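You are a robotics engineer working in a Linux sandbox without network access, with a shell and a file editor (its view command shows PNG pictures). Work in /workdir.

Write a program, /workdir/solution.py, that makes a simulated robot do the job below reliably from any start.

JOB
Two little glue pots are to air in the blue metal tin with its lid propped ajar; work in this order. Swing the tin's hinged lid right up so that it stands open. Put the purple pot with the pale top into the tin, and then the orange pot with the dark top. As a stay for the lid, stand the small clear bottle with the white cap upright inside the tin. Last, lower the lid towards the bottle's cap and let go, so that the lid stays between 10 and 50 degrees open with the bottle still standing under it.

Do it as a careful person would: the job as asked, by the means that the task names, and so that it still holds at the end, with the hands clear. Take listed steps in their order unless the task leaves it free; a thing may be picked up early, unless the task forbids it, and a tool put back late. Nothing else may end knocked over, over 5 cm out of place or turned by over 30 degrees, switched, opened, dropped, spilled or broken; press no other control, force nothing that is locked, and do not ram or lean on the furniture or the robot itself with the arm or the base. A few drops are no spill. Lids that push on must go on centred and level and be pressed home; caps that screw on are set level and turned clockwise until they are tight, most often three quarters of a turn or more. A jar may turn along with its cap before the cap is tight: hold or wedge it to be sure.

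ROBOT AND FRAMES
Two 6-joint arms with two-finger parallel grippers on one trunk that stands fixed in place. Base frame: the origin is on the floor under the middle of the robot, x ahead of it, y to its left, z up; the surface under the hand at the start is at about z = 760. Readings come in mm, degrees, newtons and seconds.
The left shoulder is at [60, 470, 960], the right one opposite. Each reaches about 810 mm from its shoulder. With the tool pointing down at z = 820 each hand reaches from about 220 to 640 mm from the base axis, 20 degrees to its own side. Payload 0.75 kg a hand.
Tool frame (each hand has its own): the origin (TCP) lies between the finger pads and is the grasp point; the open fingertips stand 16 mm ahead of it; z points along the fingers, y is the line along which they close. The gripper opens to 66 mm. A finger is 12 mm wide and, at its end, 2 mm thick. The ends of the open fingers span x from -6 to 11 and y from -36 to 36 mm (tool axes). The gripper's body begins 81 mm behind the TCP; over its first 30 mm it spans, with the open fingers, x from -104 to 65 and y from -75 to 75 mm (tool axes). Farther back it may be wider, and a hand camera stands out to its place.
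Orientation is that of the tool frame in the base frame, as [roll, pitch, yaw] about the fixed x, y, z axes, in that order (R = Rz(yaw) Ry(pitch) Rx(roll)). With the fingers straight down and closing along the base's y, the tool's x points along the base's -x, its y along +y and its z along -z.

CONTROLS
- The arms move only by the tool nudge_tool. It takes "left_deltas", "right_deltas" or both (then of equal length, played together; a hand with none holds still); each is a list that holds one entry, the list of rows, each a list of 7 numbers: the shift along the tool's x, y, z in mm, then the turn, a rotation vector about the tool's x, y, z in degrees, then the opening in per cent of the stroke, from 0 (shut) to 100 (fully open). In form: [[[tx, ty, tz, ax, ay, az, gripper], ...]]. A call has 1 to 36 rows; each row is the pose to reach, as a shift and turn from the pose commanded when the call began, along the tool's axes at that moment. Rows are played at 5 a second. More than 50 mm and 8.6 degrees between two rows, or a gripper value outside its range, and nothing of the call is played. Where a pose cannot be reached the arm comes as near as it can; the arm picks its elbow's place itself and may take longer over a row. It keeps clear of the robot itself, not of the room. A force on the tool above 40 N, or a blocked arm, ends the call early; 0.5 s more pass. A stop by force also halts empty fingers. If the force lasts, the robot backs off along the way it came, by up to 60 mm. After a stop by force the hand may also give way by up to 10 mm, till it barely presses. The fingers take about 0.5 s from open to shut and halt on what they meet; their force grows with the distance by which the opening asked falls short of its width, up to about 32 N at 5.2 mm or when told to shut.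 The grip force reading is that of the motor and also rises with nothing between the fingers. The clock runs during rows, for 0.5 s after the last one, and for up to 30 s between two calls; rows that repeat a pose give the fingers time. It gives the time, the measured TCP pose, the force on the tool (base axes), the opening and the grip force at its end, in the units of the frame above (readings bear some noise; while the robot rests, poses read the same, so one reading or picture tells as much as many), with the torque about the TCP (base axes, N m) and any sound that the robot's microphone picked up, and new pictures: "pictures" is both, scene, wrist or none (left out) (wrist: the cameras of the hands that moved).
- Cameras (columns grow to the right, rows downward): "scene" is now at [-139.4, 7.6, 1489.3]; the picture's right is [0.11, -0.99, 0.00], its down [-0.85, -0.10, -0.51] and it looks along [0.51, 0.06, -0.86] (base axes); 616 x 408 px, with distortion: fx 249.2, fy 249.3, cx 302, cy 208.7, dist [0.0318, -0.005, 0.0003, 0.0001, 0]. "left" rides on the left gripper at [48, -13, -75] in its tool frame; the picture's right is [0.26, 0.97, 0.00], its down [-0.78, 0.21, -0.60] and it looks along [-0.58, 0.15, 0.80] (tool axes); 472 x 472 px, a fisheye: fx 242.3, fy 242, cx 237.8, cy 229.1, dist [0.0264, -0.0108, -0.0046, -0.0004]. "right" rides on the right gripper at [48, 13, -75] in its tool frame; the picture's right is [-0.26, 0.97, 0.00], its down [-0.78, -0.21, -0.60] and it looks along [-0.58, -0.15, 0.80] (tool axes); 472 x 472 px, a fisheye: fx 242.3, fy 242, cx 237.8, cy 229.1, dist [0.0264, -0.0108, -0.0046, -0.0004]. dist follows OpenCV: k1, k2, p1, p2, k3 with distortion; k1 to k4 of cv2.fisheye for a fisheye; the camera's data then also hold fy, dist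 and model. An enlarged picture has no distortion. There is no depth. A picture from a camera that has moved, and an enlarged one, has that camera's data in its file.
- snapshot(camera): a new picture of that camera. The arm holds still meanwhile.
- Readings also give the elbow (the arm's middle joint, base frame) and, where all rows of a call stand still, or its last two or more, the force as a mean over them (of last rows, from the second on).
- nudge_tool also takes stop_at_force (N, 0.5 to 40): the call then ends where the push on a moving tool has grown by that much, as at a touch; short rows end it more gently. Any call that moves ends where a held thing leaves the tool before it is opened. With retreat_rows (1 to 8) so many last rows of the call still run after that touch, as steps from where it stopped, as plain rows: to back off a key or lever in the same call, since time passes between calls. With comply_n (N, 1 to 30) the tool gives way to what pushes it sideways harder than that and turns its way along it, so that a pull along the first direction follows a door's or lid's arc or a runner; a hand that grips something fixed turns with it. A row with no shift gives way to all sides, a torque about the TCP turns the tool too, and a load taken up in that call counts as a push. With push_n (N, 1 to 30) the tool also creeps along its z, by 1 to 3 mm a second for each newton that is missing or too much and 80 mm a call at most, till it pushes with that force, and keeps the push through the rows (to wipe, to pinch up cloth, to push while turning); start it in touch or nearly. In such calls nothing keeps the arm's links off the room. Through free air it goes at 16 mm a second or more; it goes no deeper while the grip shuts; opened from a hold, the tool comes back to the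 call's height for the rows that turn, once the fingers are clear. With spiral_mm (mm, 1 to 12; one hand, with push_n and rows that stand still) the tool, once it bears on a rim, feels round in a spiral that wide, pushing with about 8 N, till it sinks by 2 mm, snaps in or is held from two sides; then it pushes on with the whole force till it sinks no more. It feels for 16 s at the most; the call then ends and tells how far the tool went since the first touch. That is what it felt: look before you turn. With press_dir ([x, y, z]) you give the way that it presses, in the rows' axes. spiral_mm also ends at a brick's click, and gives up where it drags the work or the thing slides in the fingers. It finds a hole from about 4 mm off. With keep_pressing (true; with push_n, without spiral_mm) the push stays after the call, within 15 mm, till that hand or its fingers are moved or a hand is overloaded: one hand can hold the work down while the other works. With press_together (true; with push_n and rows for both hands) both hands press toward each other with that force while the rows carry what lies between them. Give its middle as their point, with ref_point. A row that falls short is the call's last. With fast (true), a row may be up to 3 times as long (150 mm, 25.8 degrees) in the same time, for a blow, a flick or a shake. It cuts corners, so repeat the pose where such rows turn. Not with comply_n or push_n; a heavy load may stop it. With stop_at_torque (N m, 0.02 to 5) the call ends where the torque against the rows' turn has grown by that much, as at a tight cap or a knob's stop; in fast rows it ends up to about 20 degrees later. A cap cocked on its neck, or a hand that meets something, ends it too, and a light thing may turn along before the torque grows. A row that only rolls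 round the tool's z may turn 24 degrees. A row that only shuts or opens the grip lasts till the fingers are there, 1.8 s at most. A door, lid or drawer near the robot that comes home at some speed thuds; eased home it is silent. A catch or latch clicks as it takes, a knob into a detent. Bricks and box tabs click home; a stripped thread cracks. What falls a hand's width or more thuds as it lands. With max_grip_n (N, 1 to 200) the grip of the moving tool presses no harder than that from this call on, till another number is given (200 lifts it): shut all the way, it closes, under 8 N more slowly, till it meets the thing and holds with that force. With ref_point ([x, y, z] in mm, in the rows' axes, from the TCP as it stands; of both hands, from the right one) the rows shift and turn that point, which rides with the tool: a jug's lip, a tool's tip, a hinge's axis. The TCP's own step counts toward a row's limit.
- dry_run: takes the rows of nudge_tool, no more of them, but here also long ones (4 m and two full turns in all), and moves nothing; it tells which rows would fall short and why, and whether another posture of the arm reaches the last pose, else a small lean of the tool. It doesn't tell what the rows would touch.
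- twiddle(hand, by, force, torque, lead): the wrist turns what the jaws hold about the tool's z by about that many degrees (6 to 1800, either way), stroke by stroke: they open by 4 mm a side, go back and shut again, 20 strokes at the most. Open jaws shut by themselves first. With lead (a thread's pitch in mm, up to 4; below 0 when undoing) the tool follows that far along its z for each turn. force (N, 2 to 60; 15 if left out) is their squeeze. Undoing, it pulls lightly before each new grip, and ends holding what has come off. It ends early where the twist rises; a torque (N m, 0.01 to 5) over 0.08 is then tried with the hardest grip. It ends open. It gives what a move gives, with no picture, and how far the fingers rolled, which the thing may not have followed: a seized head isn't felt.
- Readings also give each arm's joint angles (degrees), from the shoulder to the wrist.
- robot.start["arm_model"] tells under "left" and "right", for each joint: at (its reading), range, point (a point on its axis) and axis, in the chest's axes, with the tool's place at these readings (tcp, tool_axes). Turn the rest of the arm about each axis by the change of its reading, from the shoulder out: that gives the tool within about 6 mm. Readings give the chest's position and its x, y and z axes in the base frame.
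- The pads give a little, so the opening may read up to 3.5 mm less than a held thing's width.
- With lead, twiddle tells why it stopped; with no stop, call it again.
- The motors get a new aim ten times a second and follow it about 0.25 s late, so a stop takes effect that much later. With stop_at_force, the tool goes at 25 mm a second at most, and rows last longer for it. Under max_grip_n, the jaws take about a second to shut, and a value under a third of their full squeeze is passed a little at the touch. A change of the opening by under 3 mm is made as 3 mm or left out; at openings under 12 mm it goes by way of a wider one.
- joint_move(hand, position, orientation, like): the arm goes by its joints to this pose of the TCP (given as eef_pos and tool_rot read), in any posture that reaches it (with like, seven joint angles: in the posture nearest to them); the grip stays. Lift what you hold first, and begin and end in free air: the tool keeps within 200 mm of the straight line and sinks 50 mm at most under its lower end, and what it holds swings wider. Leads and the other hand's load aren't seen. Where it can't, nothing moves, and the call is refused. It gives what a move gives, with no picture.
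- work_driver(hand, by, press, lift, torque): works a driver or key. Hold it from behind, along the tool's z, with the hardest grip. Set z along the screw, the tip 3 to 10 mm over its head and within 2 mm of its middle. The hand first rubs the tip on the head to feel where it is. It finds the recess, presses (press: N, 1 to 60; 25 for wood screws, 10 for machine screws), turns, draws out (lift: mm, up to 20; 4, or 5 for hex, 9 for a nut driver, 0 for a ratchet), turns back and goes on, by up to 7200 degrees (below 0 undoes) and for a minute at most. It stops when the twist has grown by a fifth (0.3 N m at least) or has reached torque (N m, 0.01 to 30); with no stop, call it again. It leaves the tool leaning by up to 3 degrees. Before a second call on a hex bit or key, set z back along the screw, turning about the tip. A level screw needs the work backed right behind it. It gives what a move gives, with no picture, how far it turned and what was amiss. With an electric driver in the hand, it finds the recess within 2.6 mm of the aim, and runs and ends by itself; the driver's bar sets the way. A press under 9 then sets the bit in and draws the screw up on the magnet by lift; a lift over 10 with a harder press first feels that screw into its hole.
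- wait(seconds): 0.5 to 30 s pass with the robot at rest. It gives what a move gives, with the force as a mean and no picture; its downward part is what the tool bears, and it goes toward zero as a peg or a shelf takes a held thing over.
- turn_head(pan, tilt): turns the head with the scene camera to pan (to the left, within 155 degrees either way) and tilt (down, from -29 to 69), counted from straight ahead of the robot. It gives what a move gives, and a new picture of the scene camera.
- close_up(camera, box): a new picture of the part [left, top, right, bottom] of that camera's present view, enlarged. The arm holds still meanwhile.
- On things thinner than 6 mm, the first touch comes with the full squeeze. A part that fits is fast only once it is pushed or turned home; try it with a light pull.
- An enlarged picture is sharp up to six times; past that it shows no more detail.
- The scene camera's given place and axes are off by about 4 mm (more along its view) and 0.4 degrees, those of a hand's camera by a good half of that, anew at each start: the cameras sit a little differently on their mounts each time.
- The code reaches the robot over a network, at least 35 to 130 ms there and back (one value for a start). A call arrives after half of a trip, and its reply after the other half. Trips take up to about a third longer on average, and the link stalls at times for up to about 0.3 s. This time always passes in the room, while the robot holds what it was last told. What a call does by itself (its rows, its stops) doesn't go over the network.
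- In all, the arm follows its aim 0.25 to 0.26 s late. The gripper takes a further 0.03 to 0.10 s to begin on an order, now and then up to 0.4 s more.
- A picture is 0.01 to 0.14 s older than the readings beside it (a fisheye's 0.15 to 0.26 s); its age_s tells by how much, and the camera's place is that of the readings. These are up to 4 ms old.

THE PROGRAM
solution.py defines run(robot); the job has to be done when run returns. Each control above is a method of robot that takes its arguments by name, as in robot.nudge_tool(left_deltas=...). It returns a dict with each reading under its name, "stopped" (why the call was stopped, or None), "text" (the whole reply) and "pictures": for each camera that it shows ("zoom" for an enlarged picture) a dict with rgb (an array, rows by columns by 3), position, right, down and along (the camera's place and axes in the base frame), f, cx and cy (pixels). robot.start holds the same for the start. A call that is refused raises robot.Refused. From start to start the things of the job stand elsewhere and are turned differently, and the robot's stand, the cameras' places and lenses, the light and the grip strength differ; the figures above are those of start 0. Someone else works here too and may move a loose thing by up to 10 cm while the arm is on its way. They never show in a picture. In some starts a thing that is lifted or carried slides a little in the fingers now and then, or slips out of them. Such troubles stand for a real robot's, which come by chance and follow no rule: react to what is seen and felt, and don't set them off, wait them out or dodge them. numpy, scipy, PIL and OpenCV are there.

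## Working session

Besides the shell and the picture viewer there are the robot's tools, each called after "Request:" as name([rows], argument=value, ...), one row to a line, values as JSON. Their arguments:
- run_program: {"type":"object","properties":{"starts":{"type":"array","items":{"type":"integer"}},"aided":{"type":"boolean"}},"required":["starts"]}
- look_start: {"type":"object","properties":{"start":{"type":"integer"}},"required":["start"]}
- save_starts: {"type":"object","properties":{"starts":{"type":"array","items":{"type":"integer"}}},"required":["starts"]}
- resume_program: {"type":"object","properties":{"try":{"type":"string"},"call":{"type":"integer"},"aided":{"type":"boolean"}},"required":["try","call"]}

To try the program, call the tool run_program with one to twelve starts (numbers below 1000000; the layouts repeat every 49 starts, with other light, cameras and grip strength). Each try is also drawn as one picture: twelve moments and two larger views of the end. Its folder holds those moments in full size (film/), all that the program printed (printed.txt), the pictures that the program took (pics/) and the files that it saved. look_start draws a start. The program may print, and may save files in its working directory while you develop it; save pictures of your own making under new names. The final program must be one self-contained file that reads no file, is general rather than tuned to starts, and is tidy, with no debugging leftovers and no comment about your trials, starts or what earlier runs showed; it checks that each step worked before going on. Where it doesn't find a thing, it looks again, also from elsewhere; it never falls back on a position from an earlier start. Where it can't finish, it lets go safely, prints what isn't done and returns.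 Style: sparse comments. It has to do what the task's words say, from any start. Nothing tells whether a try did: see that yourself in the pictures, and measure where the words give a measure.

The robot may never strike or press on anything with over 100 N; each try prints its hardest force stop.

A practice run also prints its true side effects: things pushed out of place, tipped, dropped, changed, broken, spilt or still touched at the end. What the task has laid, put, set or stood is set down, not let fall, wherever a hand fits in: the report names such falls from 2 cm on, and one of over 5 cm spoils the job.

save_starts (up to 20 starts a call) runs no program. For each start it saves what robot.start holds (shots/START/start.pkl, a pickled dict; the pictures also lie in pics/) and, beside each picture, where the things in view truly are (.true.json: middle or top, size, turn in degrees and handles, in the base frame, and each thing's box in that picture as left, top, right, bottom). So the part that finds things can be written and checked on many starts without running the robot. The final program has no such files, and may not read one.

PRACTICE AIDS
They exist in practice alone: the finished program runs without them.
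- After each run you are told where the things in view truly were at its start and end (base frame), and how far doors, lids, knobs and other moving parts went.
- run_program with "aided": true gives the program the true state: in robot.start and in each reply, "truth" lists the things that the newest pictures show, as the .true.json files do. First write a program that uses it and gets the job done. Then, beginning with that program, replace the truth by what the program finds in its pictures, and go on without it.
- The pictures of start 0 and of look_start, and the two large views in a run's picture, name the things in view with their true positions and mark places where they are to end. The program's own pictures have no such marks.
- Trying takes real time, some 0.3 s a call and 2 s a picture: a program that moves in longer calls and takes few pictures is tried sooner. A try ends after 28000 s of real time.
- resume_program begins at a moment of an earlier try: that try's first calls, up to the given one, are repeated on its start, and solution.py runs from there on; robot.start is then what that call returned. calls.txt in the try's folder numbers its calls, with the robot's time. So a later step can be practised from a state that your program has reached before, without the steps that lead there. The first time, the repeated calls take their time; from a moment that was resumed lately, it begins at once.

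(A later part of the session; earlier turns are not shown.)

Request:
run_program(starts=[102,105,113,114,116,117,121,124,128,133,137,142], aided=true)

```text
start 102: the program ran to its end; ended at 366 s after 169 calls; force stops 0; side effects: none; picture: runs/016_start102/film.png
truly, at the start (base frame, mm): cash tin lid middle [456.0, 2.0, 832.0], turned to -0.0 degrees (shut 0.0, open 105.0); uv glue pot middle [332.0, -249.0, 769.0], turned 26.0 degrees; cash tin middle [456.0, 3.0, 795.0], turned 11.0 degrees; frame glue pot middle [464.0, -153.0, 769.0], turned 66.0 degrees; alcohol bottle middle [410.0, 148.0, 808.0], turned -165.0 degrees; lid middle [410.0, 148.0, 852.0], turned -165.0 degrees; screen heating plate plug middle [565.0, 220.0, 802.0], turned 90.0 degrees
truly, at the end (base frame, mm): cash tin lid middle [455.0, 7.0, 867.0], turned to 23.5 degrees (shut 0.0, open 105.0); uv glue pot middle [437.0, -20.0, 773.0], turned 26.0 degrees; cash tin middle [456.0, 0.0, 795.0], turned 10.0 degrees; frame glue pot middle [478.0, 7.0, 773.0], turned 51.0 degrees; alcohol bottle middle [390.0, -12.0, 812.0], turned 179.0 degrees; nylon spudger middle [330.0, 650.0, 762.0], turned 90.0 degrees; opening pick middle [402.0, 650.0, 760.0], turned 90.0 degrees; uv curing lamp plug middle [565.0, 520.0, 802.0], turned 90.0 degrees; opening pick middle [402.0, 710.0, 760.0], turned 90.0 degrees; wireless charging pad plug middle [565.0, 370.0, 802.0], turned 90.0 degrees; steel screw dish middle [550.0, -400.0, 767.0], turned 90.0 degrees; ultrasonic bath plug middle [565.0, 710.0, 802.0], turned 90.0 degrees
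truly, parts that move: cash tin lid turns from 0 (shut) to 105 (open) degrees: -0 at the start, -0 to 105 on the way, 23.5 at the end; parts box lid turns from 0 (shut) to 150 (open) degrees: -0 at the start, -0 to -0 on the way, -0 at the end; purple tweezers leg turns from 0 (shut) to 1 (open) degrees: -0 at the start, -0 to -0 on the way, -0 at the end; blower bulb slides from 0 (shut) to 14 (open) mm: -0 at the start, -0 to -0 on the way, -0 at the end; black swivel cap turns from 0 (shut) to 360 (open) degrees: -2.8 at the start, -2.8 to -2.8 on the way, -2.8 at the end
Trouble: the left hand closed to 42 mm instead of 34
Not done: []

start 105: the program ran to its end; ended at 331 s after 161 calls; force stops 0; side effects: none; picture: runs/016_start105/film.png
truly, at the start (base frame, mm): cash tin lid middle [429.0, -28.0, 832.0], turned to -0.0 degrees (shut 0.0, open 105.0); uv glue pot middle [421.0, -211.0, 769.0], turned -61.0 degrees; cash tin middle [429.0, -27.0, 795.0], turned -12.0 degrees; frame glue pot middle [479.0, -333.0, 769.0], turned -94.0 degrees; alcohol bottle middle [382.0, 131.0, 808.0], turned -9.0 degrees; lid middle [382.0, 131.0, 852.0], turned -9.0 degrees; steel screw dish middle [550.0, -400.0, 767.0], turned 90.0 degrees
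truly, at the end (base frame, mm): cash tin lid middle [429.0, -22.0, 867.0], turned to 23.4 degrees (shut 0.0, open 105.0); uv glue pot middle [430.0, -27.0, 773.0], turned -62.0 degrees; cash tin middle [428.0, -28.0, 795.0], turned -12.0 degrees; frame glue pot middle [489.0, -58.0, 773.0], turned -65.0 degrees; alcohol bottle middle [361.0, -14.0, 812.0], turned -56.0 degrees; nylon spudger middle [330.0, 650.0, 762.0], turned 90.0 degrees; opening pick middle [402.0, 650.0, 760.0], turned 90.0 degrees; uv curing lamp plug middle [565.0, 520.0, 802.0], turned 90.0 degrees; opening pick middle [402.0, 710.0, 760.0], turned 90.0 degrees; wireless charging pad plug middle [565.0, 370.0, 802.0], turned 90.0 degrees; steel screw dish middle [550.0, -400.0, 767.0], turned 90.0 degrees; ultrasonic bath plug middle [565.0, 710.0, 802.0], turned 90.0 degrees
truly, parts that move: cash tin lid turns from 0 (shut) to 105 (open) degrees: -0 at the start, -0 to 105 on the way, 23.4 at the end; parts box lid turns from 0 (shut) to 150 (open) degrees: -0 at the start, -0 to -0 on the way, -0 at the end; blower bulb slides from 0 (shut) to 14 (open) mm: -0 at the start, -0 to -0 on the way, -0 at the end; black swivel cap turns from 0 (shut) to 360 (open) degrees: -2.8 at the start, -2.8 to -2.8 on the way, -2.8 at the end; purple tweezers leg turns from 0 (shut) to 1 (open) degrees: -0 at the start, -0 to -0 on the way, -0 at the end; steel tweezers leg turns from 0 (shut) to 1 (open) degrees: -0 at the start, -0 to -0 on the way, -0 at the end
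Not done: []

start 113: the program ran to its end; ended at 385 s after 183 calls; force stops 0; side effects: none; picture: runs/016_start113/film.png
truly, at the start (base frame, mm): cash tin lid middle [438.0, -60.0, 832.0], turned to -0.0 degrees (shut 0.0, open 105.0); uv glue pot middle [299.0, -352.0, 769.0], turned 68.0 degrees; cash tin middle [437.0, -59.0, 795.0], turned 28.0 degrees; frame glue pot middle [428.0, -299.0, 769.0], turned 116.0 degrees; alcohol bottle middle [408.0, 114.0, 808.0], turned 75.0 degrees; uv curing lamp plug middle [565.0, 520.0, 802.0], turned 90.0 degrees; wireless charging pad plug middle [565.0, 370.0, 802.0], turned 90.0 degrees; opening pick middle [402.0, 650.0, 760.0], turned 90.0 degrees; nylon spudger middle [330.0, 650.0, 762.0], turned 90.0 degrees; uv curing lamp cord middle [637.0, 484.0, 778.0]; ultrasonic bath plug middle [565.0, 710.0, 802.0], turned 90.0 degrees; opening pick middle [402.0, 710.0, 760.0], turned 90.0 degrees; steel screw dish middle [550.0, -400.0, 767.0], turned 90.0 degrees; screen heating plate plug middle [565.0, 220.0, 802.0], turned 90.0 degrees; wireless charging pad cord middle [638.0, 334.0, 778.0]; lid middle [408.0, 114.0, 852.0], turned 75.0 degrees
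truly, at the end (base frame, mm): cash tin lid middle [437.0, -59.0, 862.0], turned to 19.6 degrees (shut 0.0, open 105.0); uv glue pot middle [399.0, -83.0, 773.0], turned 68.0 degrees; cash tin middle [439.0, -62.0, 795.0], turned 28.0 degrees; frame glue pot middle [478.0, -41.0, 773.0], turned 116.0 degrees; alcohol bottle middle [446.0, -77.0, 812.0], turned 45.0 degrees; nylon spudger middle [330.0, 650.0, 762.0], turned 90.0 degrees; opening pick middle [402.0, 650.0, 760.0], turned 90.0 degrees; uv curing lamp plug middle [565.0, 520.0, 802.0], turned 90.0 degrees; opening pick middle [402.0, 710.0, 760.0], turned 90.0 degrees; wireless charging pad plug middle [565.0, 370.0, 802.0], turned 90.0 degrees; steel screw dish middle [550.0, -400.0, 767.0], turned 90.0 degrees
truly, parts that move: cash tin lid turns from 0 (shut) to 105 (open) degrees: -0 at the start, -0 to 105 on the way, 19.6 at the end; parts box lid turns from 0 (shut) to 150 (open) degrees: -0 at the start, -0 to -0 on the way, -0 at the end; blower bulb slides from 0 (shut) to 14 (open) mm: -0 at the start, -0 to -0 on the way, -0 at the end; purple tweezers leg turns from 0 (shut) to 1 (open) degrees: -0 at the start, -0 to -0 on the way, -0 at the end; black swivel cap turns from 0 (shut) to 360 (open) degrees: -2.8 at the start, -2.8 to -2.8 on the way, -2.8 at the end; steel tweezers leg turns from 0 (shut) to 1 (open) degrees: -0 at the start, -0 to -0 on the way, -0 at the end
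Trouble: the purple pot is not where it should be
Trouble: the right hand has lost its hold
Not done: []

start 114: the program ran to its end; ended at 329 s after 154 calls; force stops 0; side effects: none; picture: runs/016_start114/film.png
truly, at the start (base frame, mm): cash tin lid middle [446.0, -105.0, 832.0], turned to -0.0 degrees (shut 0.0, open 105.0); uv glue pot middle [334.0, -373.0, 769.0], turned -37.0 degrees; cash tin middle [445.0, -104.0, 795.0], turned 24.0 degrees; frame glue pot middle [413.0, -279.0, 769.0], turned 149.0 degrees; alcohol bottle middle [397.0, 148.0, 808.0], turned 20.0 degrees; lid middle [397.0, 148.0, 852.0], turned 20.0 degrees; steel screw dish middle [550.0, -400.0, 767.0], turned 90.0 degrees; screen heating plate plug middle [565.0, 220.0, 802.0], turned 90.0 degrees
truly, at the end (base frame, mm): cash tin lid middle [442.0, -97.0, 868.0], turned to 23.9 degrees (shut 0.0, open 105.0); uv glue pot middle [426.0, -113.0, 773.0], turned -51.0 degrees; cash tin middle [445.0, -103.0, 795.0], turned 24.0 degrees; frame glue pot middle [393.0, -145.0, 773.0], turned 74.0 degrees; alcohol bottle middle [487.0, -82.0, 812.0], turned 9.0 degrees; nylon spudger middle [330.0, 650.0, 762.0], turned 90.0 degrees; opening pick middle [401.0, 650.0, 760.0], turned 90.0 degrees; uv curing lamp plug middle [565.0, 520.0, 802.0], turned 90.0 degrees; opening pick middle [401.0, 710.0, 760.0], turned 90.0 degrees; wireless charging pad plug middle [565.0, 370.0, 802.0], turned 90.0 degrees; steel screw dish middle [550.0, -400.0, 767.0], turned 90.0 degrees; ultrasonic bath plug middle [565.0, 710.0, 802.0], turned 90.0 degrees
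truly, parts that move: cash tin lid turns from 0 (shut) to 105 (open) degrees: -0 at the start, -0 to 105 on the way, 23.9 at the end; parts box lid turns from 0 (shut) to 150 (open) degrees: -0 at the start, -0 to -0 on the way, -0 at the end; blower bulb slides from 0 (shut) to 14 (open) mm: -0 at the start, -0 to -0 on the way, -0 at the end; purple tweezers leg turns from 0 (shut) to 1 (open) degrees: -0 at the start, -0 to -0 on the way, -0 at the end; parts box latch turns from 0 (shut) to 80 (open) degrees: -0 at the start, -0 to -0 on the way, -0 at the end
Not done: []

start 116: the program ran to its end; ended at 306 s after 136 calls; force stops 0; side effects: none; picture: runs/016_start116/film.png
truly, at the start (base frame, mm): cash tin lid middle [471.0, -51.0, 832.0], turned to -0.0 degrees (shut 0.0, open 105.0); uv glue pot middle [351.0, -369.0, 769.0], turned -173.0 degrees; cash tin middle [471.0, -52.0, 795.0], turned -161.0 degrees; frame glue pot middle [457.0, -267.0, 769.0], turned 166.0 degrees; alcohol bottle middle [413.0, 179.0, 808.0], turned 22.0 degrees; lid middle [413.0, 179.0, 852.0], turned 22.0 degrees
truly, at the end (base frame, mm): cash tin lid middle [477.0, -66.0, 854.0], turned to 14.5 degrees (shut 0.0, open 105.0); uv glue pot middle [456.0, -72.0, 773.0], turned -143.0 degrees; cash tin middle [476.0, -65.0, 795.0], turned -159.0 degrees; frame glue pot middle [485.0, -23.0, 773.0], turned -179.0 degrees; alcohol bottle middle [416.0, -33.0, 812.0], turned 8.0 degrees; nylon spudger middle [330.0, 700.0, 762.0], turned 90.0 degrees; uv curing lamp plug middle [565.0, 570.0, 802.0], turned 90.0 degrees; wireless charging pad plug middle [565.0, 420.0, 802.0], turned 90.0 degrees; opening pick middle [402.0,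 700.0, 760.0], turned 90.0 degrees; opening pick middle [402.0, 760.0, 760.0], turned 90.0 degrees; steel screw dish middle [550.0, -350.0, 767.0], turned 90.0 degrees
truly, parts that move: cash tin lid turns from 0 (shut) to 105 (open) degrees: -0 at the start, -0 to 105 on the way, 14.5 at the end; parts box lid turns from 0 (shut) to 150 (open) degrees: -0 at the start, -0 to -0 on the way, -0 at the end; blower bulb slides from 0 (shut) to 14 (open) mm: -0 at the start, -0 to -0 on the way, -0 at the end; purple tweezers leg turns from 0 (shut) to 1 (open) degrees: -0 at the start, -0 to -0 on the way, -0 at the end; black swivel cap turns from 0 (shut) to 360 (open) degrees: -2.8 at the start, -2.8 to -2.8 on the way, -2.8 at the end; parts box latch turns from 0 (shut) to 80 (open) degrees: -0 at the start, -0 to -0 on the way, -0 at the end
Trouble: the right hand has lost its hold
Not done: []

start 117: the program ran to its end; ended at 445 s after 211 calls; force stops 0; side effects: none; picture: runs/016_start117/film.png
truly, at the start (base frame, mm): cash tin lid middle [451.0, -58.0, 832.0], turned to -0.0 degrees (shut 0.0, open 105.0); uv glue pot middle [306.0, -269.0, 769.0], turned -3.0 degrees; cash tin middle [451.0, -57.0, 795.0], turned 13.0 degrees; frame glue pot middle [437.0, -209.0, 769.0], turned -94.0 degrees; alcohol bottle middle [407.0, 129.0, 808.0], turned -73.0 degrees; uv curing lamp plug middle [565.0, 520.0, 802.0], turned 90.0 degrees; wireless charging pad plug middle [565.0, 370.0, 802.0], turned 90.0 degrees; opening pick middle [402.0, 650.0, 760.0], turned 90.0 degrees; nylon spudger middle [330.0, 650.0, 762.0], turned 90.0 degrees; uv curing lamp cord middle [637.0, 484.0, 778.0]; ultrasonic bath plug middle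 [565.0, 710.0, 802.0], turned 90.0 degrees; screen heating plate plug middle [565.0, 220.0, 802.0], turned 90.0 degrees; lid middle [407.0, 129.0, 852.0], turned -73.0 degrees; opening pick middle [402.0, 710.0, 760.0], turned 90.0 degrees; wireless charging pad cord middle [638.0, 334.0, 778.0]
truly, at the end (base frame, mm): cash tin lid middle [449.0, -56.0, 862.0], turned to 19.6 degrees (shut 0.0, open 105.0); uv glue pot middle [431.0, -63.0, 773.0], turned 12.0 degrees; cash tin middle [450.0, -60.0, 795.0], turned 12.0 degrees; frame glue pot middle [497.0, -48.0, 773.0], turned -139.0 degrees; alcohol bottle middle [387.0, -91.0, 812.0], turned -88.0 degrees; nylon spudger middle [330.0, 650.0, 762.0], turned 90.0 degrees; opening pick middle [402.0, 650.0, 760.0], turned 90.0 degrees; uv curing lamp plug middle [565.0, 520.0, 802.0], turned 90.0 degrees; opening pick middle [402.0, 710.0, 760.0], turned 90.0 degrees; wireless charging pad plug middle [565.0, 370.0, 802.0], turned 90.0 degrees; steel screw dish middle [550.0, -400.0, 767.0], turned 90.0 degrees; ultrasonic bath plug middle [565.0, 710.0, 802.0], turned 90.0 degrees
truly, parts that move: cash tin lid turns from 0 (shut) to 105 (open) degrees: -0 at the start, -0 to 105 on the way, 19.6 at the end; parts box lid turns from 0 (shut) to 150 (open) degrees: -0 at the start, -0 to -0 on the way, -0 at the end; blower bulb slides from 0 (shut) to 14 (open) mm: -0 at the start, -0 to -0 on the way, -0 at the end; purple tweezers leg turns from 0 (shut) to 1 (open) degrees: -0 at the start, -0 to -0 on the way, -0 at the end; black swivel cap turns from 0 (shut) to 360 (open) degrees: -2.8 at the start, -2.8 to -2.8 on the way, -2.8 at the end; steel tweezers leg turns from 0 (shut) to 1 (open) degrees: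 -0 at the start, -0 to -0 on the way, -0 at the end
Trouble: the tin is not where it was
Trouble: the tin was not found
Not done: []

start 121: the program ran to its end; ended at 347 s after 156 calls; force stops 0; side effects: none; picture: runs/016_start121/film.png
truly, at the start (base frame, mm): cash tin lid middle [423.0, -25.0, 832.0], turned to -0.0 degrees (shut 0.0, open 105.0); uv glue pot middle [344.0, -313.0, 769.0], turned 164.0 degrees; cash tin middle [423.0, -24.0, 795.0], turned -10.0 degrees; frame glue pot middle [481.0, -301.0, 769.0], turned -72.0 degrees; alcohol bottle middle [384.0, 130.0, 808.0], turned 168.0 degrees; lid middle [384.0, 130.0, 852.0], turned 168.0 degrees; screen heating plate plug middle [565.0, 220.0, 802.0], turned 90.0 degrees
truly, at the end (base frame, mm): cash tin lid middle [424.0, -24.0, 861.0], turned to 19.3 degrees (shut 0.0, open 105.0); uv glue pot middle [445.0, -30.0, 773.0], turned 164.0 degrees; cash tin middle [423.0, -28.0, 795.0], turned -10.0 degrees; frame glue pot middle [485.0, -55.0, 773.0], turned -57.0 degrees; alcohol bottle middle [353.0, -34.0, 812.0], turned 141.0 degrees; nylon spudger middle [330.0, 650.0, 762.0], turned 90.0 degrees; opening pick middle [402.0, 650.0, 760.0], turned 90.0 degrees; uv curing lamp plug middle [565.0, 520.0, 802.0], turned 90.0 degrees; wireless charging pad plug middle [565.0, 370.0, 802.0], turned 90.0 degrees; opening pick middle [402.0, 710.0, 760.0], turned 90.0 degrees; steel screw dish middle [550.0, -400.0, 767.0], turned 90.0 degrees; ultrasonic bath plug middle [565.0, 710.0, 802.0], turned 90.0 degrees
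truly, parts that move: cash tin lid turns from 0 (shut) to 105 (open) degrees: -0 at the start, -0 to 105 on the way, 19.3 at the end; parts box lid turns from 0 (shut) to 150 (open) degrees: -0 at the start, -0 to -0 on the way, -0 at the end; blower bulb slides from 0 (shut) to 14 (open) mm: -0 at the start, -0 to -0 on the way, -0 at the end; black swivel cap turns from 0 (shut) to 360 (open) degrees: -2.8 at the start, -2.8 to -2.8 on the way, -2.8 at the end; purple tweezers leg turns from 0 (shut) to 1 (open) degrees: -0 at the start, -0 to -0 on the way, -0 at the end; steel tweezers leg turns from 0 (shut) to 1 (open) degrees: -0 at the start, -0 to -0 on the way, -0 at the end
Not done: []

start 124: the program ran to its end; ended at 301 s after 139 calls; force stops 0; side effects: none; picture: runs/016_start124/film.png
truly, at the start (base frame, mm): cash tin lid middle [462.0, -14.0, 832.0], turned to -0.0 degrees (shut 0.0, open 105.0); uv glue pot middle [325.0, -300.0, 769.0], turned -100.0 degrees; cash tin middle [463.0, -15.0, 795.0], turned -143.0 degrees; frame glue pot middle [303.0, -208.0, 769.0], turned -2.0 degrees; alcohol bottle middle [406.0, 169.0, 808.0], turned -159.0 degrees; lid middle [406.0, 169.0, 852.0], turned -159.0 degrees
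truly, at the end (base frame, mm): cash tin lid middle [457.0, -25.0, 854.0], turned to 14.1 degrees (shut 0.0, open 105.0); uv glue pot middle [424.0, -55.0, 773.0], turned -86.0 degrees; cash tin middle [456.0, -23.0, 795.0], turned -136.0 degrees; frame glue pot middle [384.0, -16.0, 773.0], turned 37.0 degrees; alcohol bottle middle [434.0, 32.0, 812.0], turned -159.0 degrees; uv curing lamp plug middle [565.0, 570.0, 802.0], turned 90.0 degrees; wireless charging pad plug middle [565.0, 420.0, 802.0], turned 90.0 degrees; nylon spudger middle [330.0, 700.0, 762.0], turned 90.0 degrees; opening pick middle [402.0, 700.0, 760.0], turned 90.0 degrees; opening pick middle [402.0, 760.0, 760.0], turned 90.0 degrees; steel screw dish middle [550.0, -350.0, 767.0], turned 90.0 degrees; screen heating plate plug middle [565.0, 270.0, 802.0], turned 90.0 degrees
truly, parts that move: cash tin lid turns from 0 (shut) to 105 (open) degrees: -0 at the start, -0 to 105 on the way, 14.1 at the end; parts box lid turns from 0 (shut) to 150 (open) degrees: -0 at the start, -0 to -0 on the way, -0 at the end; purple tweezers leg turns from 0 (shut) to 1 (open) degrees: -0 at the start, -0 to -0 on the way, -0 at the end; blower bulb slides from 0 (shut) to 14 (open) mm: -0 at the start, -0 to -0 on the way, -0 at the end
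Not done: []

start 128: the program ran to its end; ended at 398 s after 171 calls; force stops 0; side effects: none; picture: runs/016_start128/film.png
truly, at the start (base frame, mm): cash tin lid middle [439.0, -113.0, 832.0], turned to -0.0 degrees (shut 0.0, open 105.0); uv glue pot middle [245.0, -301.0, 769.0], turned 167.0 degrees; cash tin middle [438.0, -112.0, 795.0], turned 36.0 degrees; frame glue pot middle [325.0, -329.0, 769.0], turned -163.0 degrees; alcohol bottle middle [388.0, 119.0, 808.0], turned -18.0 degrees; lid middle [388.0, 119.0, 852.0], turned -18.0 degrees; steel screw dish middle [550.0, -400.0, 767.0], turned 90.0 degrees; screen heating plate plug middle [565.0, 220.0, 802.0], turned 90.0 degrees; wood offcut middle [664.0, -460.0, 764.0], turned 93.0 degrees
truly, at the end (base frame, mm): cash tin lid middle [436.0, -107.0, 867.0], turned to 23.6 degrees (shut 0.0, open 105.0); uv glue pot middle [440.0, -112.0, 773.0], turned 167.0 degrees; cash tin middle [440.0, -112.0, 795.0], turned 36.0 degrees; frame glue pot middle [416.0, -152.0, 773.0], turned -134.0 degrees; alcohol bottle middle [493.0, -72.0, 812.0], turned -2.0 degrees; nylon spudger middle [330.0, 650.0, 762.0], turned 90.0 degrees; opening pick middle [402.0, 650.0, 760.0], turned 90.0 degrees; uv curing lamp plug middle [565.0, 520.0, 802.0], turned 90.0 degrees; wireless charging pad plug middle [565.0, 370.0, 802.0], turned 90.0 degrees; opening pick middle [402.0, 710.0, 760.0], turned 90.0 degrees; steel screw dish middle [550.0, -400.0, 767.0], turned 90.0 degrees
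truly, parts that move: cash tin lid turns from 0 (shut) to 105 (open) degrees: -0 at the start, -0 to 105 on the way, 23.6 at the end; parts box lid turns from 0 (shut) to 150 (open) degrees: -0 at the start, -0 to -0 on the way, -0 at the end; blower bulb slides from 0 (shut) to 14 (open) mm: -0 at the start, -0 to -0 on the way, -0 at the end; purple tweezers leg turns from 0 (shut) to 1 (open) degrees: -0 at the start, -0 to -0 on the way, -0 at the end; parts box latch turns from 0 (shut) to 80 (open) degrees: -0 at the start, -0 to -0 on the way, -0 at the end
Trouble: the orange pot is not where it should be
Trouble: the tin is not where it was
Not done: []

start 133: the program ran to its end; ended at 314 s after 143 calls; force stops 0; side effects: none; picture: runs/016_start133/film.png
truly, at the start (base frame, mm): cash tin lid middle [410.0, -73.0, 832.0], turned to -0.0 degrees (shut 0.0, open 105.0); uv glue pot middle [271.0, -313.0, 769.0], turned -161.0 degrees; cash tin middle [409.0, -73.0, 795.0], turned 61.0 degrees; frame glue pot middle [375.0, -364.0, 769.0], turned -34.0 degrees; alcohol bottle middle [387.0, 112.0, 808.0], turned -122.0 degrees; nylon spudger middle [330.0, 650.0, 762.0], turned 90.0 degrees; uv curing lamp plug middle [565.0, 520.0, 802.0], turned 90.0 degrees; opening pick middle [401.0, 650.0, 760.0], turned 90.0 degrees; wireless charging pad plug middle [565.0, 370.0, 802.0], turned 90.0 degrees
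truly, at the end (base frame, mm): cash tin lid middle [402.0, -74.0, 861.0], turned to 19.2 degrees (shut 0.0, open 105.0); uv glue pot middle [412.0, -105.0, 773.0], turned -170.0 degrees; cash tin middle [406.0, -76.0, 795.0], turned 61.0 degrees; frame glue pot middle [373.0, -134.0, 773.0], turned -19.0 degrees; alcohol bottle middle [444.0, -45.0, 812.0], turned -122.0 degrees; nylon spudger middle [330.0, 650.0, 762.0], turned 90.0 degrees; opening pick middle [401.0, 650.0, 760.0], turned 90.0 degrees; uv curing lamp plug middle [565.0, 520.0, 802.0], turned 90.0 degrees; wireless charging pad plug middle [565.0, 370.0, 802.0], turned 90.0 degrees; opening pick middle [401.0, 710.0, 760.0], turned 90.0 degrees; steel screw dish middle [550.0, -400.0, 767.0], turned 90.0 degrees; ultrasonic bath plug middle [565.0, 710.0, 802.0], turned 90.0 degrees
truly, parts that move: cash tin lid turns from 0 (shut) to 105 (open) degrees: -0 at the start, -0 to 105 on the way, 19.2 at the end; parts box lid turns from 0 (shut) to 150 (open) degrees: -0 at the start, -0 to -0 on the way, -0 at the end; blower bulb slides from 0 (shut) to 14 (open) mm: -0 at the start, -0 to -0 on the way, -0 at the end; steel tweezers leg turns from 0 (shut) to 1 (open) degrees: -0 at the start, -0 to -0 on the way, -0 at the end; black swivel cap turns from 0 (shut) to 360 (open) degrees: -2.8 at the start, -2.8 to -2.8 on the way, -2.8 at the end; purple tweezers leg turns from 0 (shut) to 1 (open) degrees: -0 at the start, -0 to -0 on the way, -0 at the end
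Trouble: the tin is not where it was
Not done: []

start 137: the program ran to its end; ended at 337 s after 111 calls; force stops 0; side effects: none; picture: runs/016_start137/film.png
truly, at the start (base frame, mm): cash tin lid middle [459.0, -136.0, 832.0], turned to -0.0 degrees (shut 0.0, open 105.0); uv glue pot middle [314.0, -304.0, 769.0], turned -128.0 degrees; cash tin middle [458.0, -136.0, 795.0], turned 98.0 degrees; frame glue pot middle [322.0, -197.0, 769.0], turned -168.0 degrees; alcohol bottle middle [416.0, 131.0, 808.0], turned 151.0 degrees; uv curing lamp plug middle [565.0, 520.0, 802.0], turned 90.0 degrees; wireless charging pad plug middle [565.0, 370.0, 802.0], turned 90.0 degrees; opening pick middle [401.0, 650.0, 760.0], turned 90.0 degrees; steel screw dish middle [550.0, -400.0, 767.0], turned 90.0 degrees; nylon spudger middle [330.0, 650.0, 762.0], turned 90.0 degrees; uv curing lamp cord middle [637.0, 485.0, 778.0]; ultrasonic bath plug middle [565.0, 710.0, 802.0], turned 90.0 degrees; opening pick middle [401.0, 710.0, 760.0], turned 90.0 degrees; lid middle [416.0, 131.0, 852.0], turned 151.0 degrees; screen heating plate plug middle [565.0, 220.0, 802.0], turned 90.0 degrees; wireless charging pad cord middle [638.0, 334.0, 778.0]
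truly, at the end (base frame, mm): cash tin lid middle [347.0, -152.0, 916.0], turned to 105.0 degrees (shut 0.0, open 105.0); uv glue pot middle [459.0, -160.0, 773.0], turned -39.0 degrees; cash tin middle [457.0, -137.0, 795.0], turned 98.0 degrees; frame glue pot middle [322.0, -197.0, 769.0], turned -168.0 degrees; alcohol bottle middle [416.0, 131.0, 808.0], turned 151.0 degrees; nylon spudger middle [330.0, 650.0, 762.0], turned 90.0 degrees; opening pick middle [401.0, 650.0, 760.0], turned 90.0 degrees; uv curing lamp plug middle [565.0, 520.0, 802.0], turned 90.0 degrees; opening pick middle [401.0, 710.0, 760.0], turned 90.0 degrees; wireless charging pad plug middle [565.0, 370.0, 802.0], turned 90.0 degrees; ultrasonic bath plug middle [565.0, 710.0, 802.0], turned 90.0 degrees
truly, parts that move: cash tin lid turns from 0 (shut) to 105 (open) degrees: -0 at the start, -0 to 105 on the way, 105 at the end; parts box lid turns from 0 (shut) to 150 (open) degrees: -0 at the start, -0 to -0 on the way, -0 at the end; blower bulb slides from 0 (shut) to 14 (open) mm: -0 at the start, -0 to -0 on the way, -0 at the end; steel tweezers leg turns from 0 (shut) to 1 (open) degrees: -0 at the start, -0 to -0 on the way, -0 at the end; purple tweezers leg turns from 0 (shut) to 1 (open) degrees: -0 at the start, -0 to -0 on the way, -0 at the end; green swivel cap turns from 0 (shut) to 360 (open) degrees: -2.9 at the start, -2.9 to -2.9 on the way, -2.9 at the end
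Trouble: the right hand is held back
Trouble: the right hand is held back
Trouble: the right hand is held back
Trouble: the right hand is held back
Trouble: the right hand is held back
Trouble: the right hand is held back
Trouble: the right hand is held back
Trouble: the right hand is held back
Trouble: the right hand is held back
Trouble: the right hand is held back
Trouble: the right hand is held back
Trouble: the right hand is held back
Not done: ['put the orange pot into the tin', 'put the bottle into the tin', 'lower the lid onto the bottle']

start 142: the program ran to its end; ended at 265 s after 127 calls; force stops 0; side effects: uv glue pot on the floor; uv glue pot was dropped, not set down; uv glue pot was let fall 75 cm into its place; picture: runs/016_start142/film.png
truly, at the start (base frame, mm): cash tin lid middle [421.0, -67.0, 832.0], turned to -0.0 degrees (shut 0.0, open 105.0); uv glue pot middle [331.0, -249.0, 769.0], turned 108.0 degrees; cash tin middle [420.0, -66.0, 795.0], turned 56.0 degrees; frame glue pot middle [344.0, -331.0, 769.0], turned 23.0 degrees; alcohol bottle middle [397.0, 137.0, 808.0], turned -157.0 degrees; lid middle [397.0, 137.0, 852.0], turned -157.0 degrees; screen heating plate plug middle [565.0, 220.0, 802.0], turned 90.0 degrees
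truly, at the end (base frame, mm): cash tin lid middle [342.0, -31.0, 919.0], turned to 82.0 degrees (shut 0.0, open 105.0); uv glue pot middle [278.0, -882.0, 17.0], turned 114.0 degrees; cash tin middle [401.0, -78.0, 795.0], turned 51.0 degrees; frame glue pot middle [344.0, -331.0, 769.0], turned 23.0 degrees; alcohol bottle middle [397.0, 137.0, 808.0], turned -157.0 degrees; nylon spudger middle [330.0, 650.0, 762.0], turned 90.0 degrees; opening pick middle [402.0, 650.0, 760.0], turned 90.0 degrees; uv curing lamp plug middle [565.0, 520.0, 802.0], turned 90.0 degrees; opening pick middle [402.0, 710.0, 760.0], turned 90.0 degrees; wireless charging pad plug middle [565.0, 370.0, 802.0], turned 90.0 degrees; ultrasonic bath plug middle [565.0, 710.0, 802.0], turned 90.0 degrees; lid middle [397.0, 137.0, 852.0], turned -157.0 degrees
truly, parts that move: cash tin lid turns from 0 (shut) to 105 (open) degrees: -0 at the start, -0 to 84.6 on the way, 82 at the end; parts box lid turns from 0 (shut) to 150 (open) degrees: -0 at the start, -0 to -0 on the way, -0 at the end; blower bulb slides from 0 (shut) to 14 (open) mm: -0 at the start, -0 to -0 on the way, -0 at the end; steel tweezers leg turns from 0 (shut) to 1 (open) degrees: -0 at the start, -0 to -0 on the way, -0 at the end; black swivel cap turns from 0 (shut) to 360 (open) degrees: -2.8 at the start, -2.8 to -2.8 on the way, -2.8 at the end
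Trouble: the right hand has lost its hold
Trouble: the right hand closed to 18 mm instead of 50
Trouble: the right hand did not get to its place
Traceback (most recent call last):
  File "solution.py", line 1545, in run
    _real_run(_rec)
    ~~~~~~~~~^^^^^^
  File "solution.py", line 1504, in run
    job.work()
    ~~~~~~~~^^
  File "solution.py", line 1496, in work
    steps[0][1]()
    ~~~~~~~~~~~^^
  File "solution.py", line 1410, in carry
    self.set_down(carry.hand, onward, carry.leave)
    ~~~~~~~~~~~~~^^^^^^^^^^^^^^^^^^^^^^^^^^^^^^^^^
  File "solution.py", line 1444, in set_down
    self.check_thing(thing, hand, 15)
    ~~~~~~~~~~~~~~~~^^^^^^^^^^^^^^^^^
  File "solution.py", line 1300, in check_thing
    if not self.spot(thing, view, near - radius, near + radius, 0.2):
           ~~~~~~~~~^^^^^^^^^^^^^^^^^^^^^^^^^^^^^^^^^^^^^^^^^^^^^^^^
  File "solution.py", line 1278, in spot
    for score, foot in find_tops(view, thing, np.maximum(low, WORK_LOW), np.minimum(high, WORK_HIGH), floor_z):
                       ~~~~~~~~~^^^^^^^^^^^^^^^^^^^^^^^^^^^^^^^^^^^^^^^^^^^^^^^^^^^^^^^^^^^^^^^^^^^^^^^^^^^^^^
  File "solution.py", line 568, in find_tops
    hue = blur(hue, max(0.3, 0.35 * view.pixels_per_mm(points[::10, ::10]).max()))
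                                    ~~~~~~~~~~~~~~~~~~~~~~~~~~~~~~~~~~~~~~~~~~^^
ValueError: zero-size array to reduction operation maximum which has no identity
```

```bash
cd /workdir/runs && cut -c1-230 016_start142/log.txt | head -90
```

```text
1   T cash tin lid -0.00
1   T uv glue pot [331.0, -249.0, 769.0]  0
1   T cash tin [420.0, -66.0, 795.0] 56.00 0
1   T frame glue pot [344.0, -331.0, 769.0]  0
1   T alcohol bottle [397.0, 137.0, 808.0]  0
41 scene tin Tin(419.4,-69.7,55.1,0.0) 0.97
42 spot purple pot 0.46 [ 339.8 -333.7  760. ] False
43 spot purple pot 0.97 [ 324.7 -250.   764. ] False
44 spot orange pot 1.00 [ 339.2 -333.7  760. ] False
45 spot bottle 1.00 [397.8 134.1 760. ] False
45 NEXT open the lid
45 swing right 1 -4.00 [ 12.   4.  -4. -16. -16.   8.  44.  60.] 2.63
47 wrist tin Tin(416.7,-68.9,55.0,0.0) -0.38 all=0.96 body=1.00 label=1.00 lid=0.86 tab=1.00
49 wrist tin Tin(415.8,-68.9,54.8,0.0) -0.43 all=0.94 body=1.00 label=1.00 lid=0.80 tab=1.00
50 at tab [-0.1  0.4  0.6]
51   T cash tin [420.0, -66.0, 795.0] 55.00 0
52   T cash tin lid 51.70
53   # nudge_tool ['stopped in row 24 (right hand): the held thing left the tool; the commanded pose is now the measured one']
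53   T cash tin lid 84.60
53   T cash tin [398.0, -81.0, 795.0] 51.00 0
53 >> Trouble: the right hand has lost its hold
59 scene tin Tin(402.3,-72.4,50.8,0.0) 0.40
60 scene tin Tin(402.3,-72.4,50.8,0.0) 0.40
60 scene tin Tin(395.2,-85.4,51.3,105.0) 0.44
62 scene tin Tin(395.2,-85.4,51.3,105.0) 0.44
63 scene tin Tin(395.2,-85.4,51.3,105.0) 0.44
64 scene tin Tin(395.2,-85.4,51.3,105.0) 0.44
67 scene tin Tin(366.1,-716.5,86.8,0.0) 0.84
68 spot purple pot 0.94 [ 327.5 -251.5  760. ] False
69 spot orange pot 0.99 [ 339.2 -333.7  760. ] False
70 spot bottle 1.00 [397.8 134.1 760. ] False
70 NEXT open the lid
70 swing right 1 0.00 [ -8.  -8.  -8. -16. -16. -16. -16. -16.] 1.36
73 wrist tin Tin(366.7,-714.3,87.0,-0.0) -0.63 all=0.57 body=0.55 label=0.62 lid=0.47 tab=0.63
75 wrist tin Tin(367.8,-714.3,87.1,-0.0) -0.37 all=0.54 label=0.38 lid=0.35 tab=0.80
76 at tab [-0.9  0.1  0.4]
77 >> Trouble: the right hand closed to 18 mm instead of 50
84 scene tin Tin(368.4,-718.6,89.7,0.0) 0.26
85 scene tin Tin(368.7,-720.3,87.0,105.0) 0.40
85 scene tin Tin(255.7,-773.5,94.4,105.0) 0.73
87 scene tin Tin(255.7,-773.5,94.4,105.0) 0.73
88 scene tin Tin(255.7,-773.5,94.4,105.0) 0.73
89 scene tin Tin(255.7,-773.5,94.4,105.0) 0.73
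92 scene tin Tin(255.7,-773.5,94.4,105.0) 0.73
95 scene tin Tin(255.7,-773.5,94.4,105.0) 0.73
96 spot purple pot 0.95 [ 327.5 -251.5  760. ] False
97 spot orange pot 0.99 [ 339.2 -333.7  760. ] False
98 spot bottle 1.00 [397.8 134.1 760. ] False
98 NEXT put the purple pot into the tin
98 carry purple pot right 2.39 [ 330.7 -250.7  780.5   15.     0.     0. ] [ 276.9 -772.1  784.5    0.     0.     0. ] 2 877.50
100 spot purple pot 0.99 [ 326.5 -251.2  760. ] False
101   T cash tin lid 84.30
101   T cash tin [399.0, -81.0, 795.0] 51.00 0
102 spot purple pot 0.99 [ 326.5 -251.1  760. ] False
103   T cash tin lid 83.60
103   T cash tin [400.0, -79.0, 795.0] 51.00 0
103 >> Trouble: the right hand did not get to its place
107 scene tin Tin(257.6,-771.0,91.7,105.0) 0.62
108 scene tin Tin(255.3,-771.0,92.9,105.0) 0.68
108 scene tin Tin(264.4,-880.2,94.2,105.0) 0.91
109 spot purple pot 0.92 [ 327.4 -251.3  760. ] False
110 spot orange pot 0.99 [ 339.2 -333.7  760. ] False
111 spot bottle 1.00 [397.8 134.1 760. ] False
111 NEXT put the purple pot into the tin
111 carry purple pot right 2.42 [ 330.6 -250.5  780.5   15.     0.     0. ] [ 285.6 -878.9  784.5    0.     0.     0. ] 2 877.50
113 spot purple pot 0.98 [ 326.9 -251.5  760. ] False
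115 spot purple pot 0.99 [ 326.9 -251.5  760. ] False
116   T cash tin lid 82.00
116   T cash tin [401.0, -78.0, 795.0] 51.00 0
116 at thing [ 0.1  0.5 -0.6]
117 width 32.80
118   T uv glue pot [331.0, -249.0, 825.0]  0
119   T uv glue pot [310.0, -596.0, 848.0]  0
120   T uv glue pot [294.0, -873.0, 865.0]  1
121 wrist tin Tin(263.5,-880.4,94.2,105.0) 1.43 all=0.64 body=0.64
122   T uv glue pot [293.0, -875.0, 781.0]  0
123   T uv glue pot [294.0, -874.0, 772.0]  1
123 at floor [ 0.1  0.  -0.6] 32.80
124   # nudge_tool ['heard: thud']
124   T uv glue pot [278.0, -882.0, 17.0]  90
Traceback (most recent call last):
  File "solution.py", line 1545, in run
    _real_run(_rec)
    ~~~~~~~~~^^^^^^
  File "solution.py", line 1504, in run
    job.work()
    ~~~~~~~~^^
  File "solution.py", line 1496, in work
    steps[0][1]()
    ~~~~~~~~~~~^^
```

View /workdir/runs/016_start142/film.png

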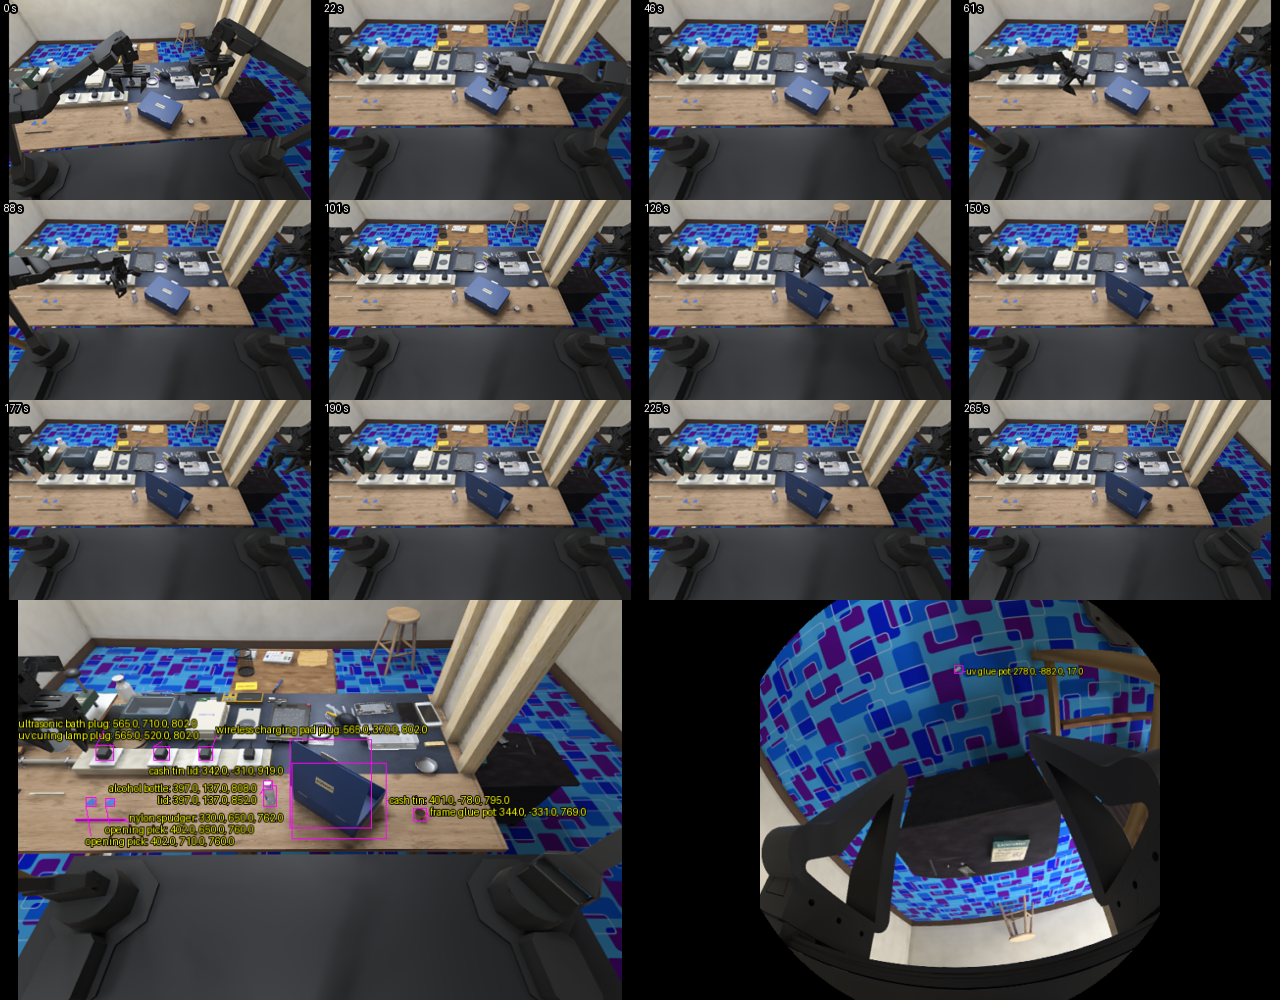

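```bash
cd /workdir/runs && for s in 116 113 137; do echo == $s; grep -n -B9 -A5 -m2 'Trouble' 016_start$s/log.txt | cut -d- -f2- | cut -c1-200; done
```

```text
== 116
129   T uv glue pot [454.0, -72.0, 773.0]  0
129   T cash tin [474.0, -65.0, 795.0] -159.00 0
129   T frame glue pot [483.0, -24.0, 773.0]  0
130   # nudge_tool ['stopped in row 25 (right hand): the held thing left the tool; the commanded pose is now the measured one']
130   T cash tin lid 14.50
130   T uv glue pot [456.0, -72.0, 773.0]  0
130   T cash tin [476.0, -65.0, 795.0] -159.00 0
130   T frame glue pot [485.0, -23.0, 773.0]  0
130   T alcohol bottle [416.0, -33.0, 812.0]  0
90:130 >> Trouble: the right hand has lost its hold
136 scene tin Tin(476.6,-62.9,-159.3,14.4) 0.92
136 >> Not done: []
== 113
54   T cash tin lid 105.00
59 scene tin Tin(438.2,-62.3,27.6,105.0) 0.87
60 spot purple pot 0.96 [ 296.5 -353.1  760. ] False
61 spot orange pot 0.96 [ 424.9 -301.4  760. ] False
62 spot bottle 0.99 [410.3 110.6 760. ] False
62 NEXT put the purple pot into the tin
62 carry purple pot right 3.28 [ 299.8 -353.1  780.5   -0.     0.     0. ] [401.5 -84.  784.5 -15.    0.    0. ] 3 895.77
63   T uv glue pot [282.0, -408.0, 769.0]  0
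64   T uv glue pot [282.0, -409.0, 769.0]  0
32:64 >> Trouble: the purple pot is not where it should be
65   T uv glue pot [278.0, -424.0, 769.0]  0
67 scene tin Tin(438.2,-62.3,27.6,105.0) 0.87
68 spot purple pot 0.96 [ 274.2 -425.   760. ] False
69 spot orange pot 0.94 [ 424.9 -301.4  760. ] False
70 spot bottle 0.99 [410.3 110.7 760. ] False
-
130 spot bottle 1.00 [275.1 116.6 760. ] False
130 NEXT put the bottle into the tin
130 carry bottle right 3.30 [276.  117.1 822.1  30.   28.    0. ] [430.  -45.3 826.1  75.   28.    0. ] 5 922.82
133 bottle fit 0.89 [275.1 118.  759.7] [275.1 116.6 760. ]
135 bottle fit 0.95 [275.1 117.4 760.5] [275.1 118.  760. ]
136 at thing [-0.  -1.   1.5]
137   T alcohol bottle [271.0, 120.0, 808.0]  0
137 width 33.80
138   T alcohol bottle [253.0, 107.0, 830.0]  1
95:138 >> Trouble: the right hand has lost its hold
139   T alcohol bottle [253.0, 107.0, 808.0]  0
145 scene tin Tin(438.1,-62.3,27.6,105.0) 0.88
146 spot bottle 0.71 [564.7 387.6 760. ] False
146 spot bottle 0.65 [463.  140.8 760. ] False
146 spot bottle 0.62 [533.1 139.7 760. ] False
== 137
75 at floor [ 0.9 -0.2 -0.8] 32.50
79 spot purple pot 0.97 [ 458.4 -159.5  764. ] False
82 scene tin Tin(455.0,-136.6,97.5,105.0) 0.91
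83 spot orange pot 0.94 [ 320.7 -195.3  760. ] False
84 spot bottle 1.00 [416.3 132.  760. ] False
84 NEXT put the orange pot into the tin
84 carry orange pot right 16.48 [ 314.3 -191.6  777.6  150.   -30.     0. ] [ 311.3 -388.8  777.6  120.   -30.     0. ] 5 846.72
87 spot orange pot 1.00 [ 320.6 -193.9  760. ] False
88   # nudge_tool ["right hand out of reach, approached as far as the arm can: row 4 (row 4: the arm would meet the robot's body; short by 8.0 mm and 0.0 degrees)"]
45:88 >> Trouble: the right hand is held back
46:89 >> Trouble: the right hand is held back
90 >> Trouble: the right hand is held back
91 >> Trouble: the right hand is held back
92 scene tin Tin(454.9,-136.6,97.4,105.0) 0.91
93 spot orange pot 0.92 [ 320.6 -195.4  760. ] False
94 spot bottle 1.00 [416.3 132.  760. ] False
```

```bash
cd /workdir/runs && for s in 102 117 128 133; do echo == $s; grep -B6 -A6 -m2 'Trouble' 016_start$s/log.txt | cut -c1-200; done
```

```text
== 102
122 spot bottle 1.00 [354.2 261.7 760. ] False
122 NEXT put the bottle into the tin
122 carry bottle left 1.56 [356.5 260.4 821.5 -30.   10.    0. ] [384.7 -10.9 825.5 -30.   10.    0. ] 6 932.51
124 bottle fit 0.84 [354.2 262.  758.6] [354.2 261.7 760. ]
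126 bottle fit 0.97 [355.  262.  759.4] [354.2 262.  760. ]
127 at thing [ 0.8 -0.8  0.8]
128 >> Trouble: the left hand closed to 42 mm instead of 34
134 scene tin Tin(448.9,2.6,10.4,105.0) 0.86
135 spot bottle 1.00 [354.3 261.7 760. ] False
135 NEXT put the bottle into the tin
135 carry bottle left 1.56 [356.5 260.4 821.5 -30.   10.    0. ] [384.7 -10.8 825.5 -30.   10.    0. ] 6 932.51
137 bottle fit 0.88 [354.5 261.7 758.3] [354.3 261.7 760. ]
139 bottle fit 0.95 [355.2 261.8 759.7] [354.5 261.7 760. ]
== 117
133 scene tin Tin(444.8,-60.7,12.7,0.0) 0.70
136 scene tin Tin(444.8,-60.7,12.7,0.0) 0.70
137 spot bottle 1.00 [403. 126. 760.] False
137 NEXT open the lid
137 swing right 1 -0.00 [36. 36. 36. 36. 36. 44. 56. 60.] 0.80
139 wrist tin Tin(445.1,-59.4,12.6,-0.0) -0.33 all=0.48 body=1.00 label=0.00 lid=0.84 tab=0.27
139 >> Trouble: the tin is not where it was
142 scene tin Tin(443.9,-59.5,12.6,0.0) 0.40
143 scene tin Tin(444.0,-59.7,12.7,0.0) 0.53
143 scene tin Tin(444.0,-59.7,12.7,0.0) 0.53
145 scene tin Tin(444.0,-59.7,12.7,0.0) 0.53
146 scene tin Tin(444.0,-59.7,12.7,0.0) 0.53
147 scene tin Tin(444.0,-59.7,12.7,0.0) 0.53
150 scene tin Tin(444.6,-60.2,12.7,0.0) 0.67
153 scene tin Tin(444.6,-60.2,12.7,0.0) 0.67
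153 >> Trouble: the tin was not found
154 scene tin Tin(444.0,-59.5,12.6,0.0) 0.40
155 scene tin Tin(445.6,-60.1,12.5,105.0) 0.60
155 scene tin Tin(445.6,-60.1,12.5,105.0) 0.79
157 scene tin Tin(445.6,-60.1,12.5,105.0) 0.79
158 scene tin Tin(445.6,-60.1,12.5,105.0) 0.79
159 scene tin Tin(445.6,-60.1,12.5,105.0) 0.79
== 128
81 spot orange pot 1.00 [ 325.  -325.8  760. ] False
82 spot bottle 1.00 [384.4 122.2 760. ] False
82 NEXT put the orange pot into the tin
82 carry orange pot right 3.87 [ 328.2 -324.9  780.5   15.     0.     0. ] [ 411.5 -145.9  784.5   60.     0.     0. ] 3 896.34
84 spot orange pot 1.00 [ 325.2 -325.8  760. ] False
85   T frame glue pot [348.0, -380.0, 769.0]  0
86 >> Trouble: the orange pot is not where it should be
90 scene tin Tin(435.2,-107.4,36.7,105.0) 0.95
91 spot orange pot 1.00 [ 348.3 -375.9  760. ] False
92 spot bottle 1.00 [384.4 122.2 760. ] False
92 NEXT put the orange pot into the tin
92 carry orange pot right 3.70 [ 351.2 -374.2  780.5   30.     0.     0. ] [ 411.5 -145.9  784.5   60.     0.     0. ] 4 897.14
94 spot orange pot 1.00 [ 348.9 -376.2  760. ] False
--
117 at thing [-0.7 -0.5 -1.1]
118 width 31.70
119   T alcohol bottle [347.0, 95.0, 866.0]  0
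120   T alcohol bottle [229.0, -109.0, 909.0]  0
121   T alcohol bottle [479.0, -60.0, 903.0]  1
122 wrist tin Tin(435.1,-107.5,36.7,105.0) -0.00 all=0.49 body=0.59 lid=0.38
122 >> Trouble: the tin is not where it was
123 scene tin Tin(435.5,-107.4,36.7,105.0) 0.94
124   T alcohol bottle [216.0, -93.0, 919.0]  1
125   T alcohol bottle [317.0, 108.0, 884.0]  0
126   T alcohol bottle [317.0, 109.0, 815.0]  0
127   T alcohol bottle [317.0, 109.0, 808.0]  0
127 at floor [-0.3 -0.8 -2.2] 31.70
== 133
44 spot bottle 0.65 [459.1 148.2 760. ] False
44 spot bottle 0.57 [470.2 205.9 760. ] False
45 spot bottle 0.99 [382.1 113.8 764. ] False
45 NEXT open the lid
45 swing right -1 4.00 [  4.   0.  -8. -20. -32. -44. -60. -84.] 1.68
47 wrist tin Tin(408.2,-70.7,61.3,-0.0) -0.02 all=0.47 lid=0.65 tab=0.23
47 >> Trouble: the tin is not where it was
50 scene tin Tin(408.4,-70.8,61.4,0.0) 0.98
51 spot purple pot 0.97 [ 269.9 -310.9  760. ] False
52 spot orange pot 0.99 [ 373.5 -361.3  760. ] False
53 spot bottle 0.99 [385.3 114.5 760. ] False
53 NEXT open the lid
53 swing right -1 4.00 [  4.   0.  -8. -20. -32. -44. -60. -84.] 1.68
```

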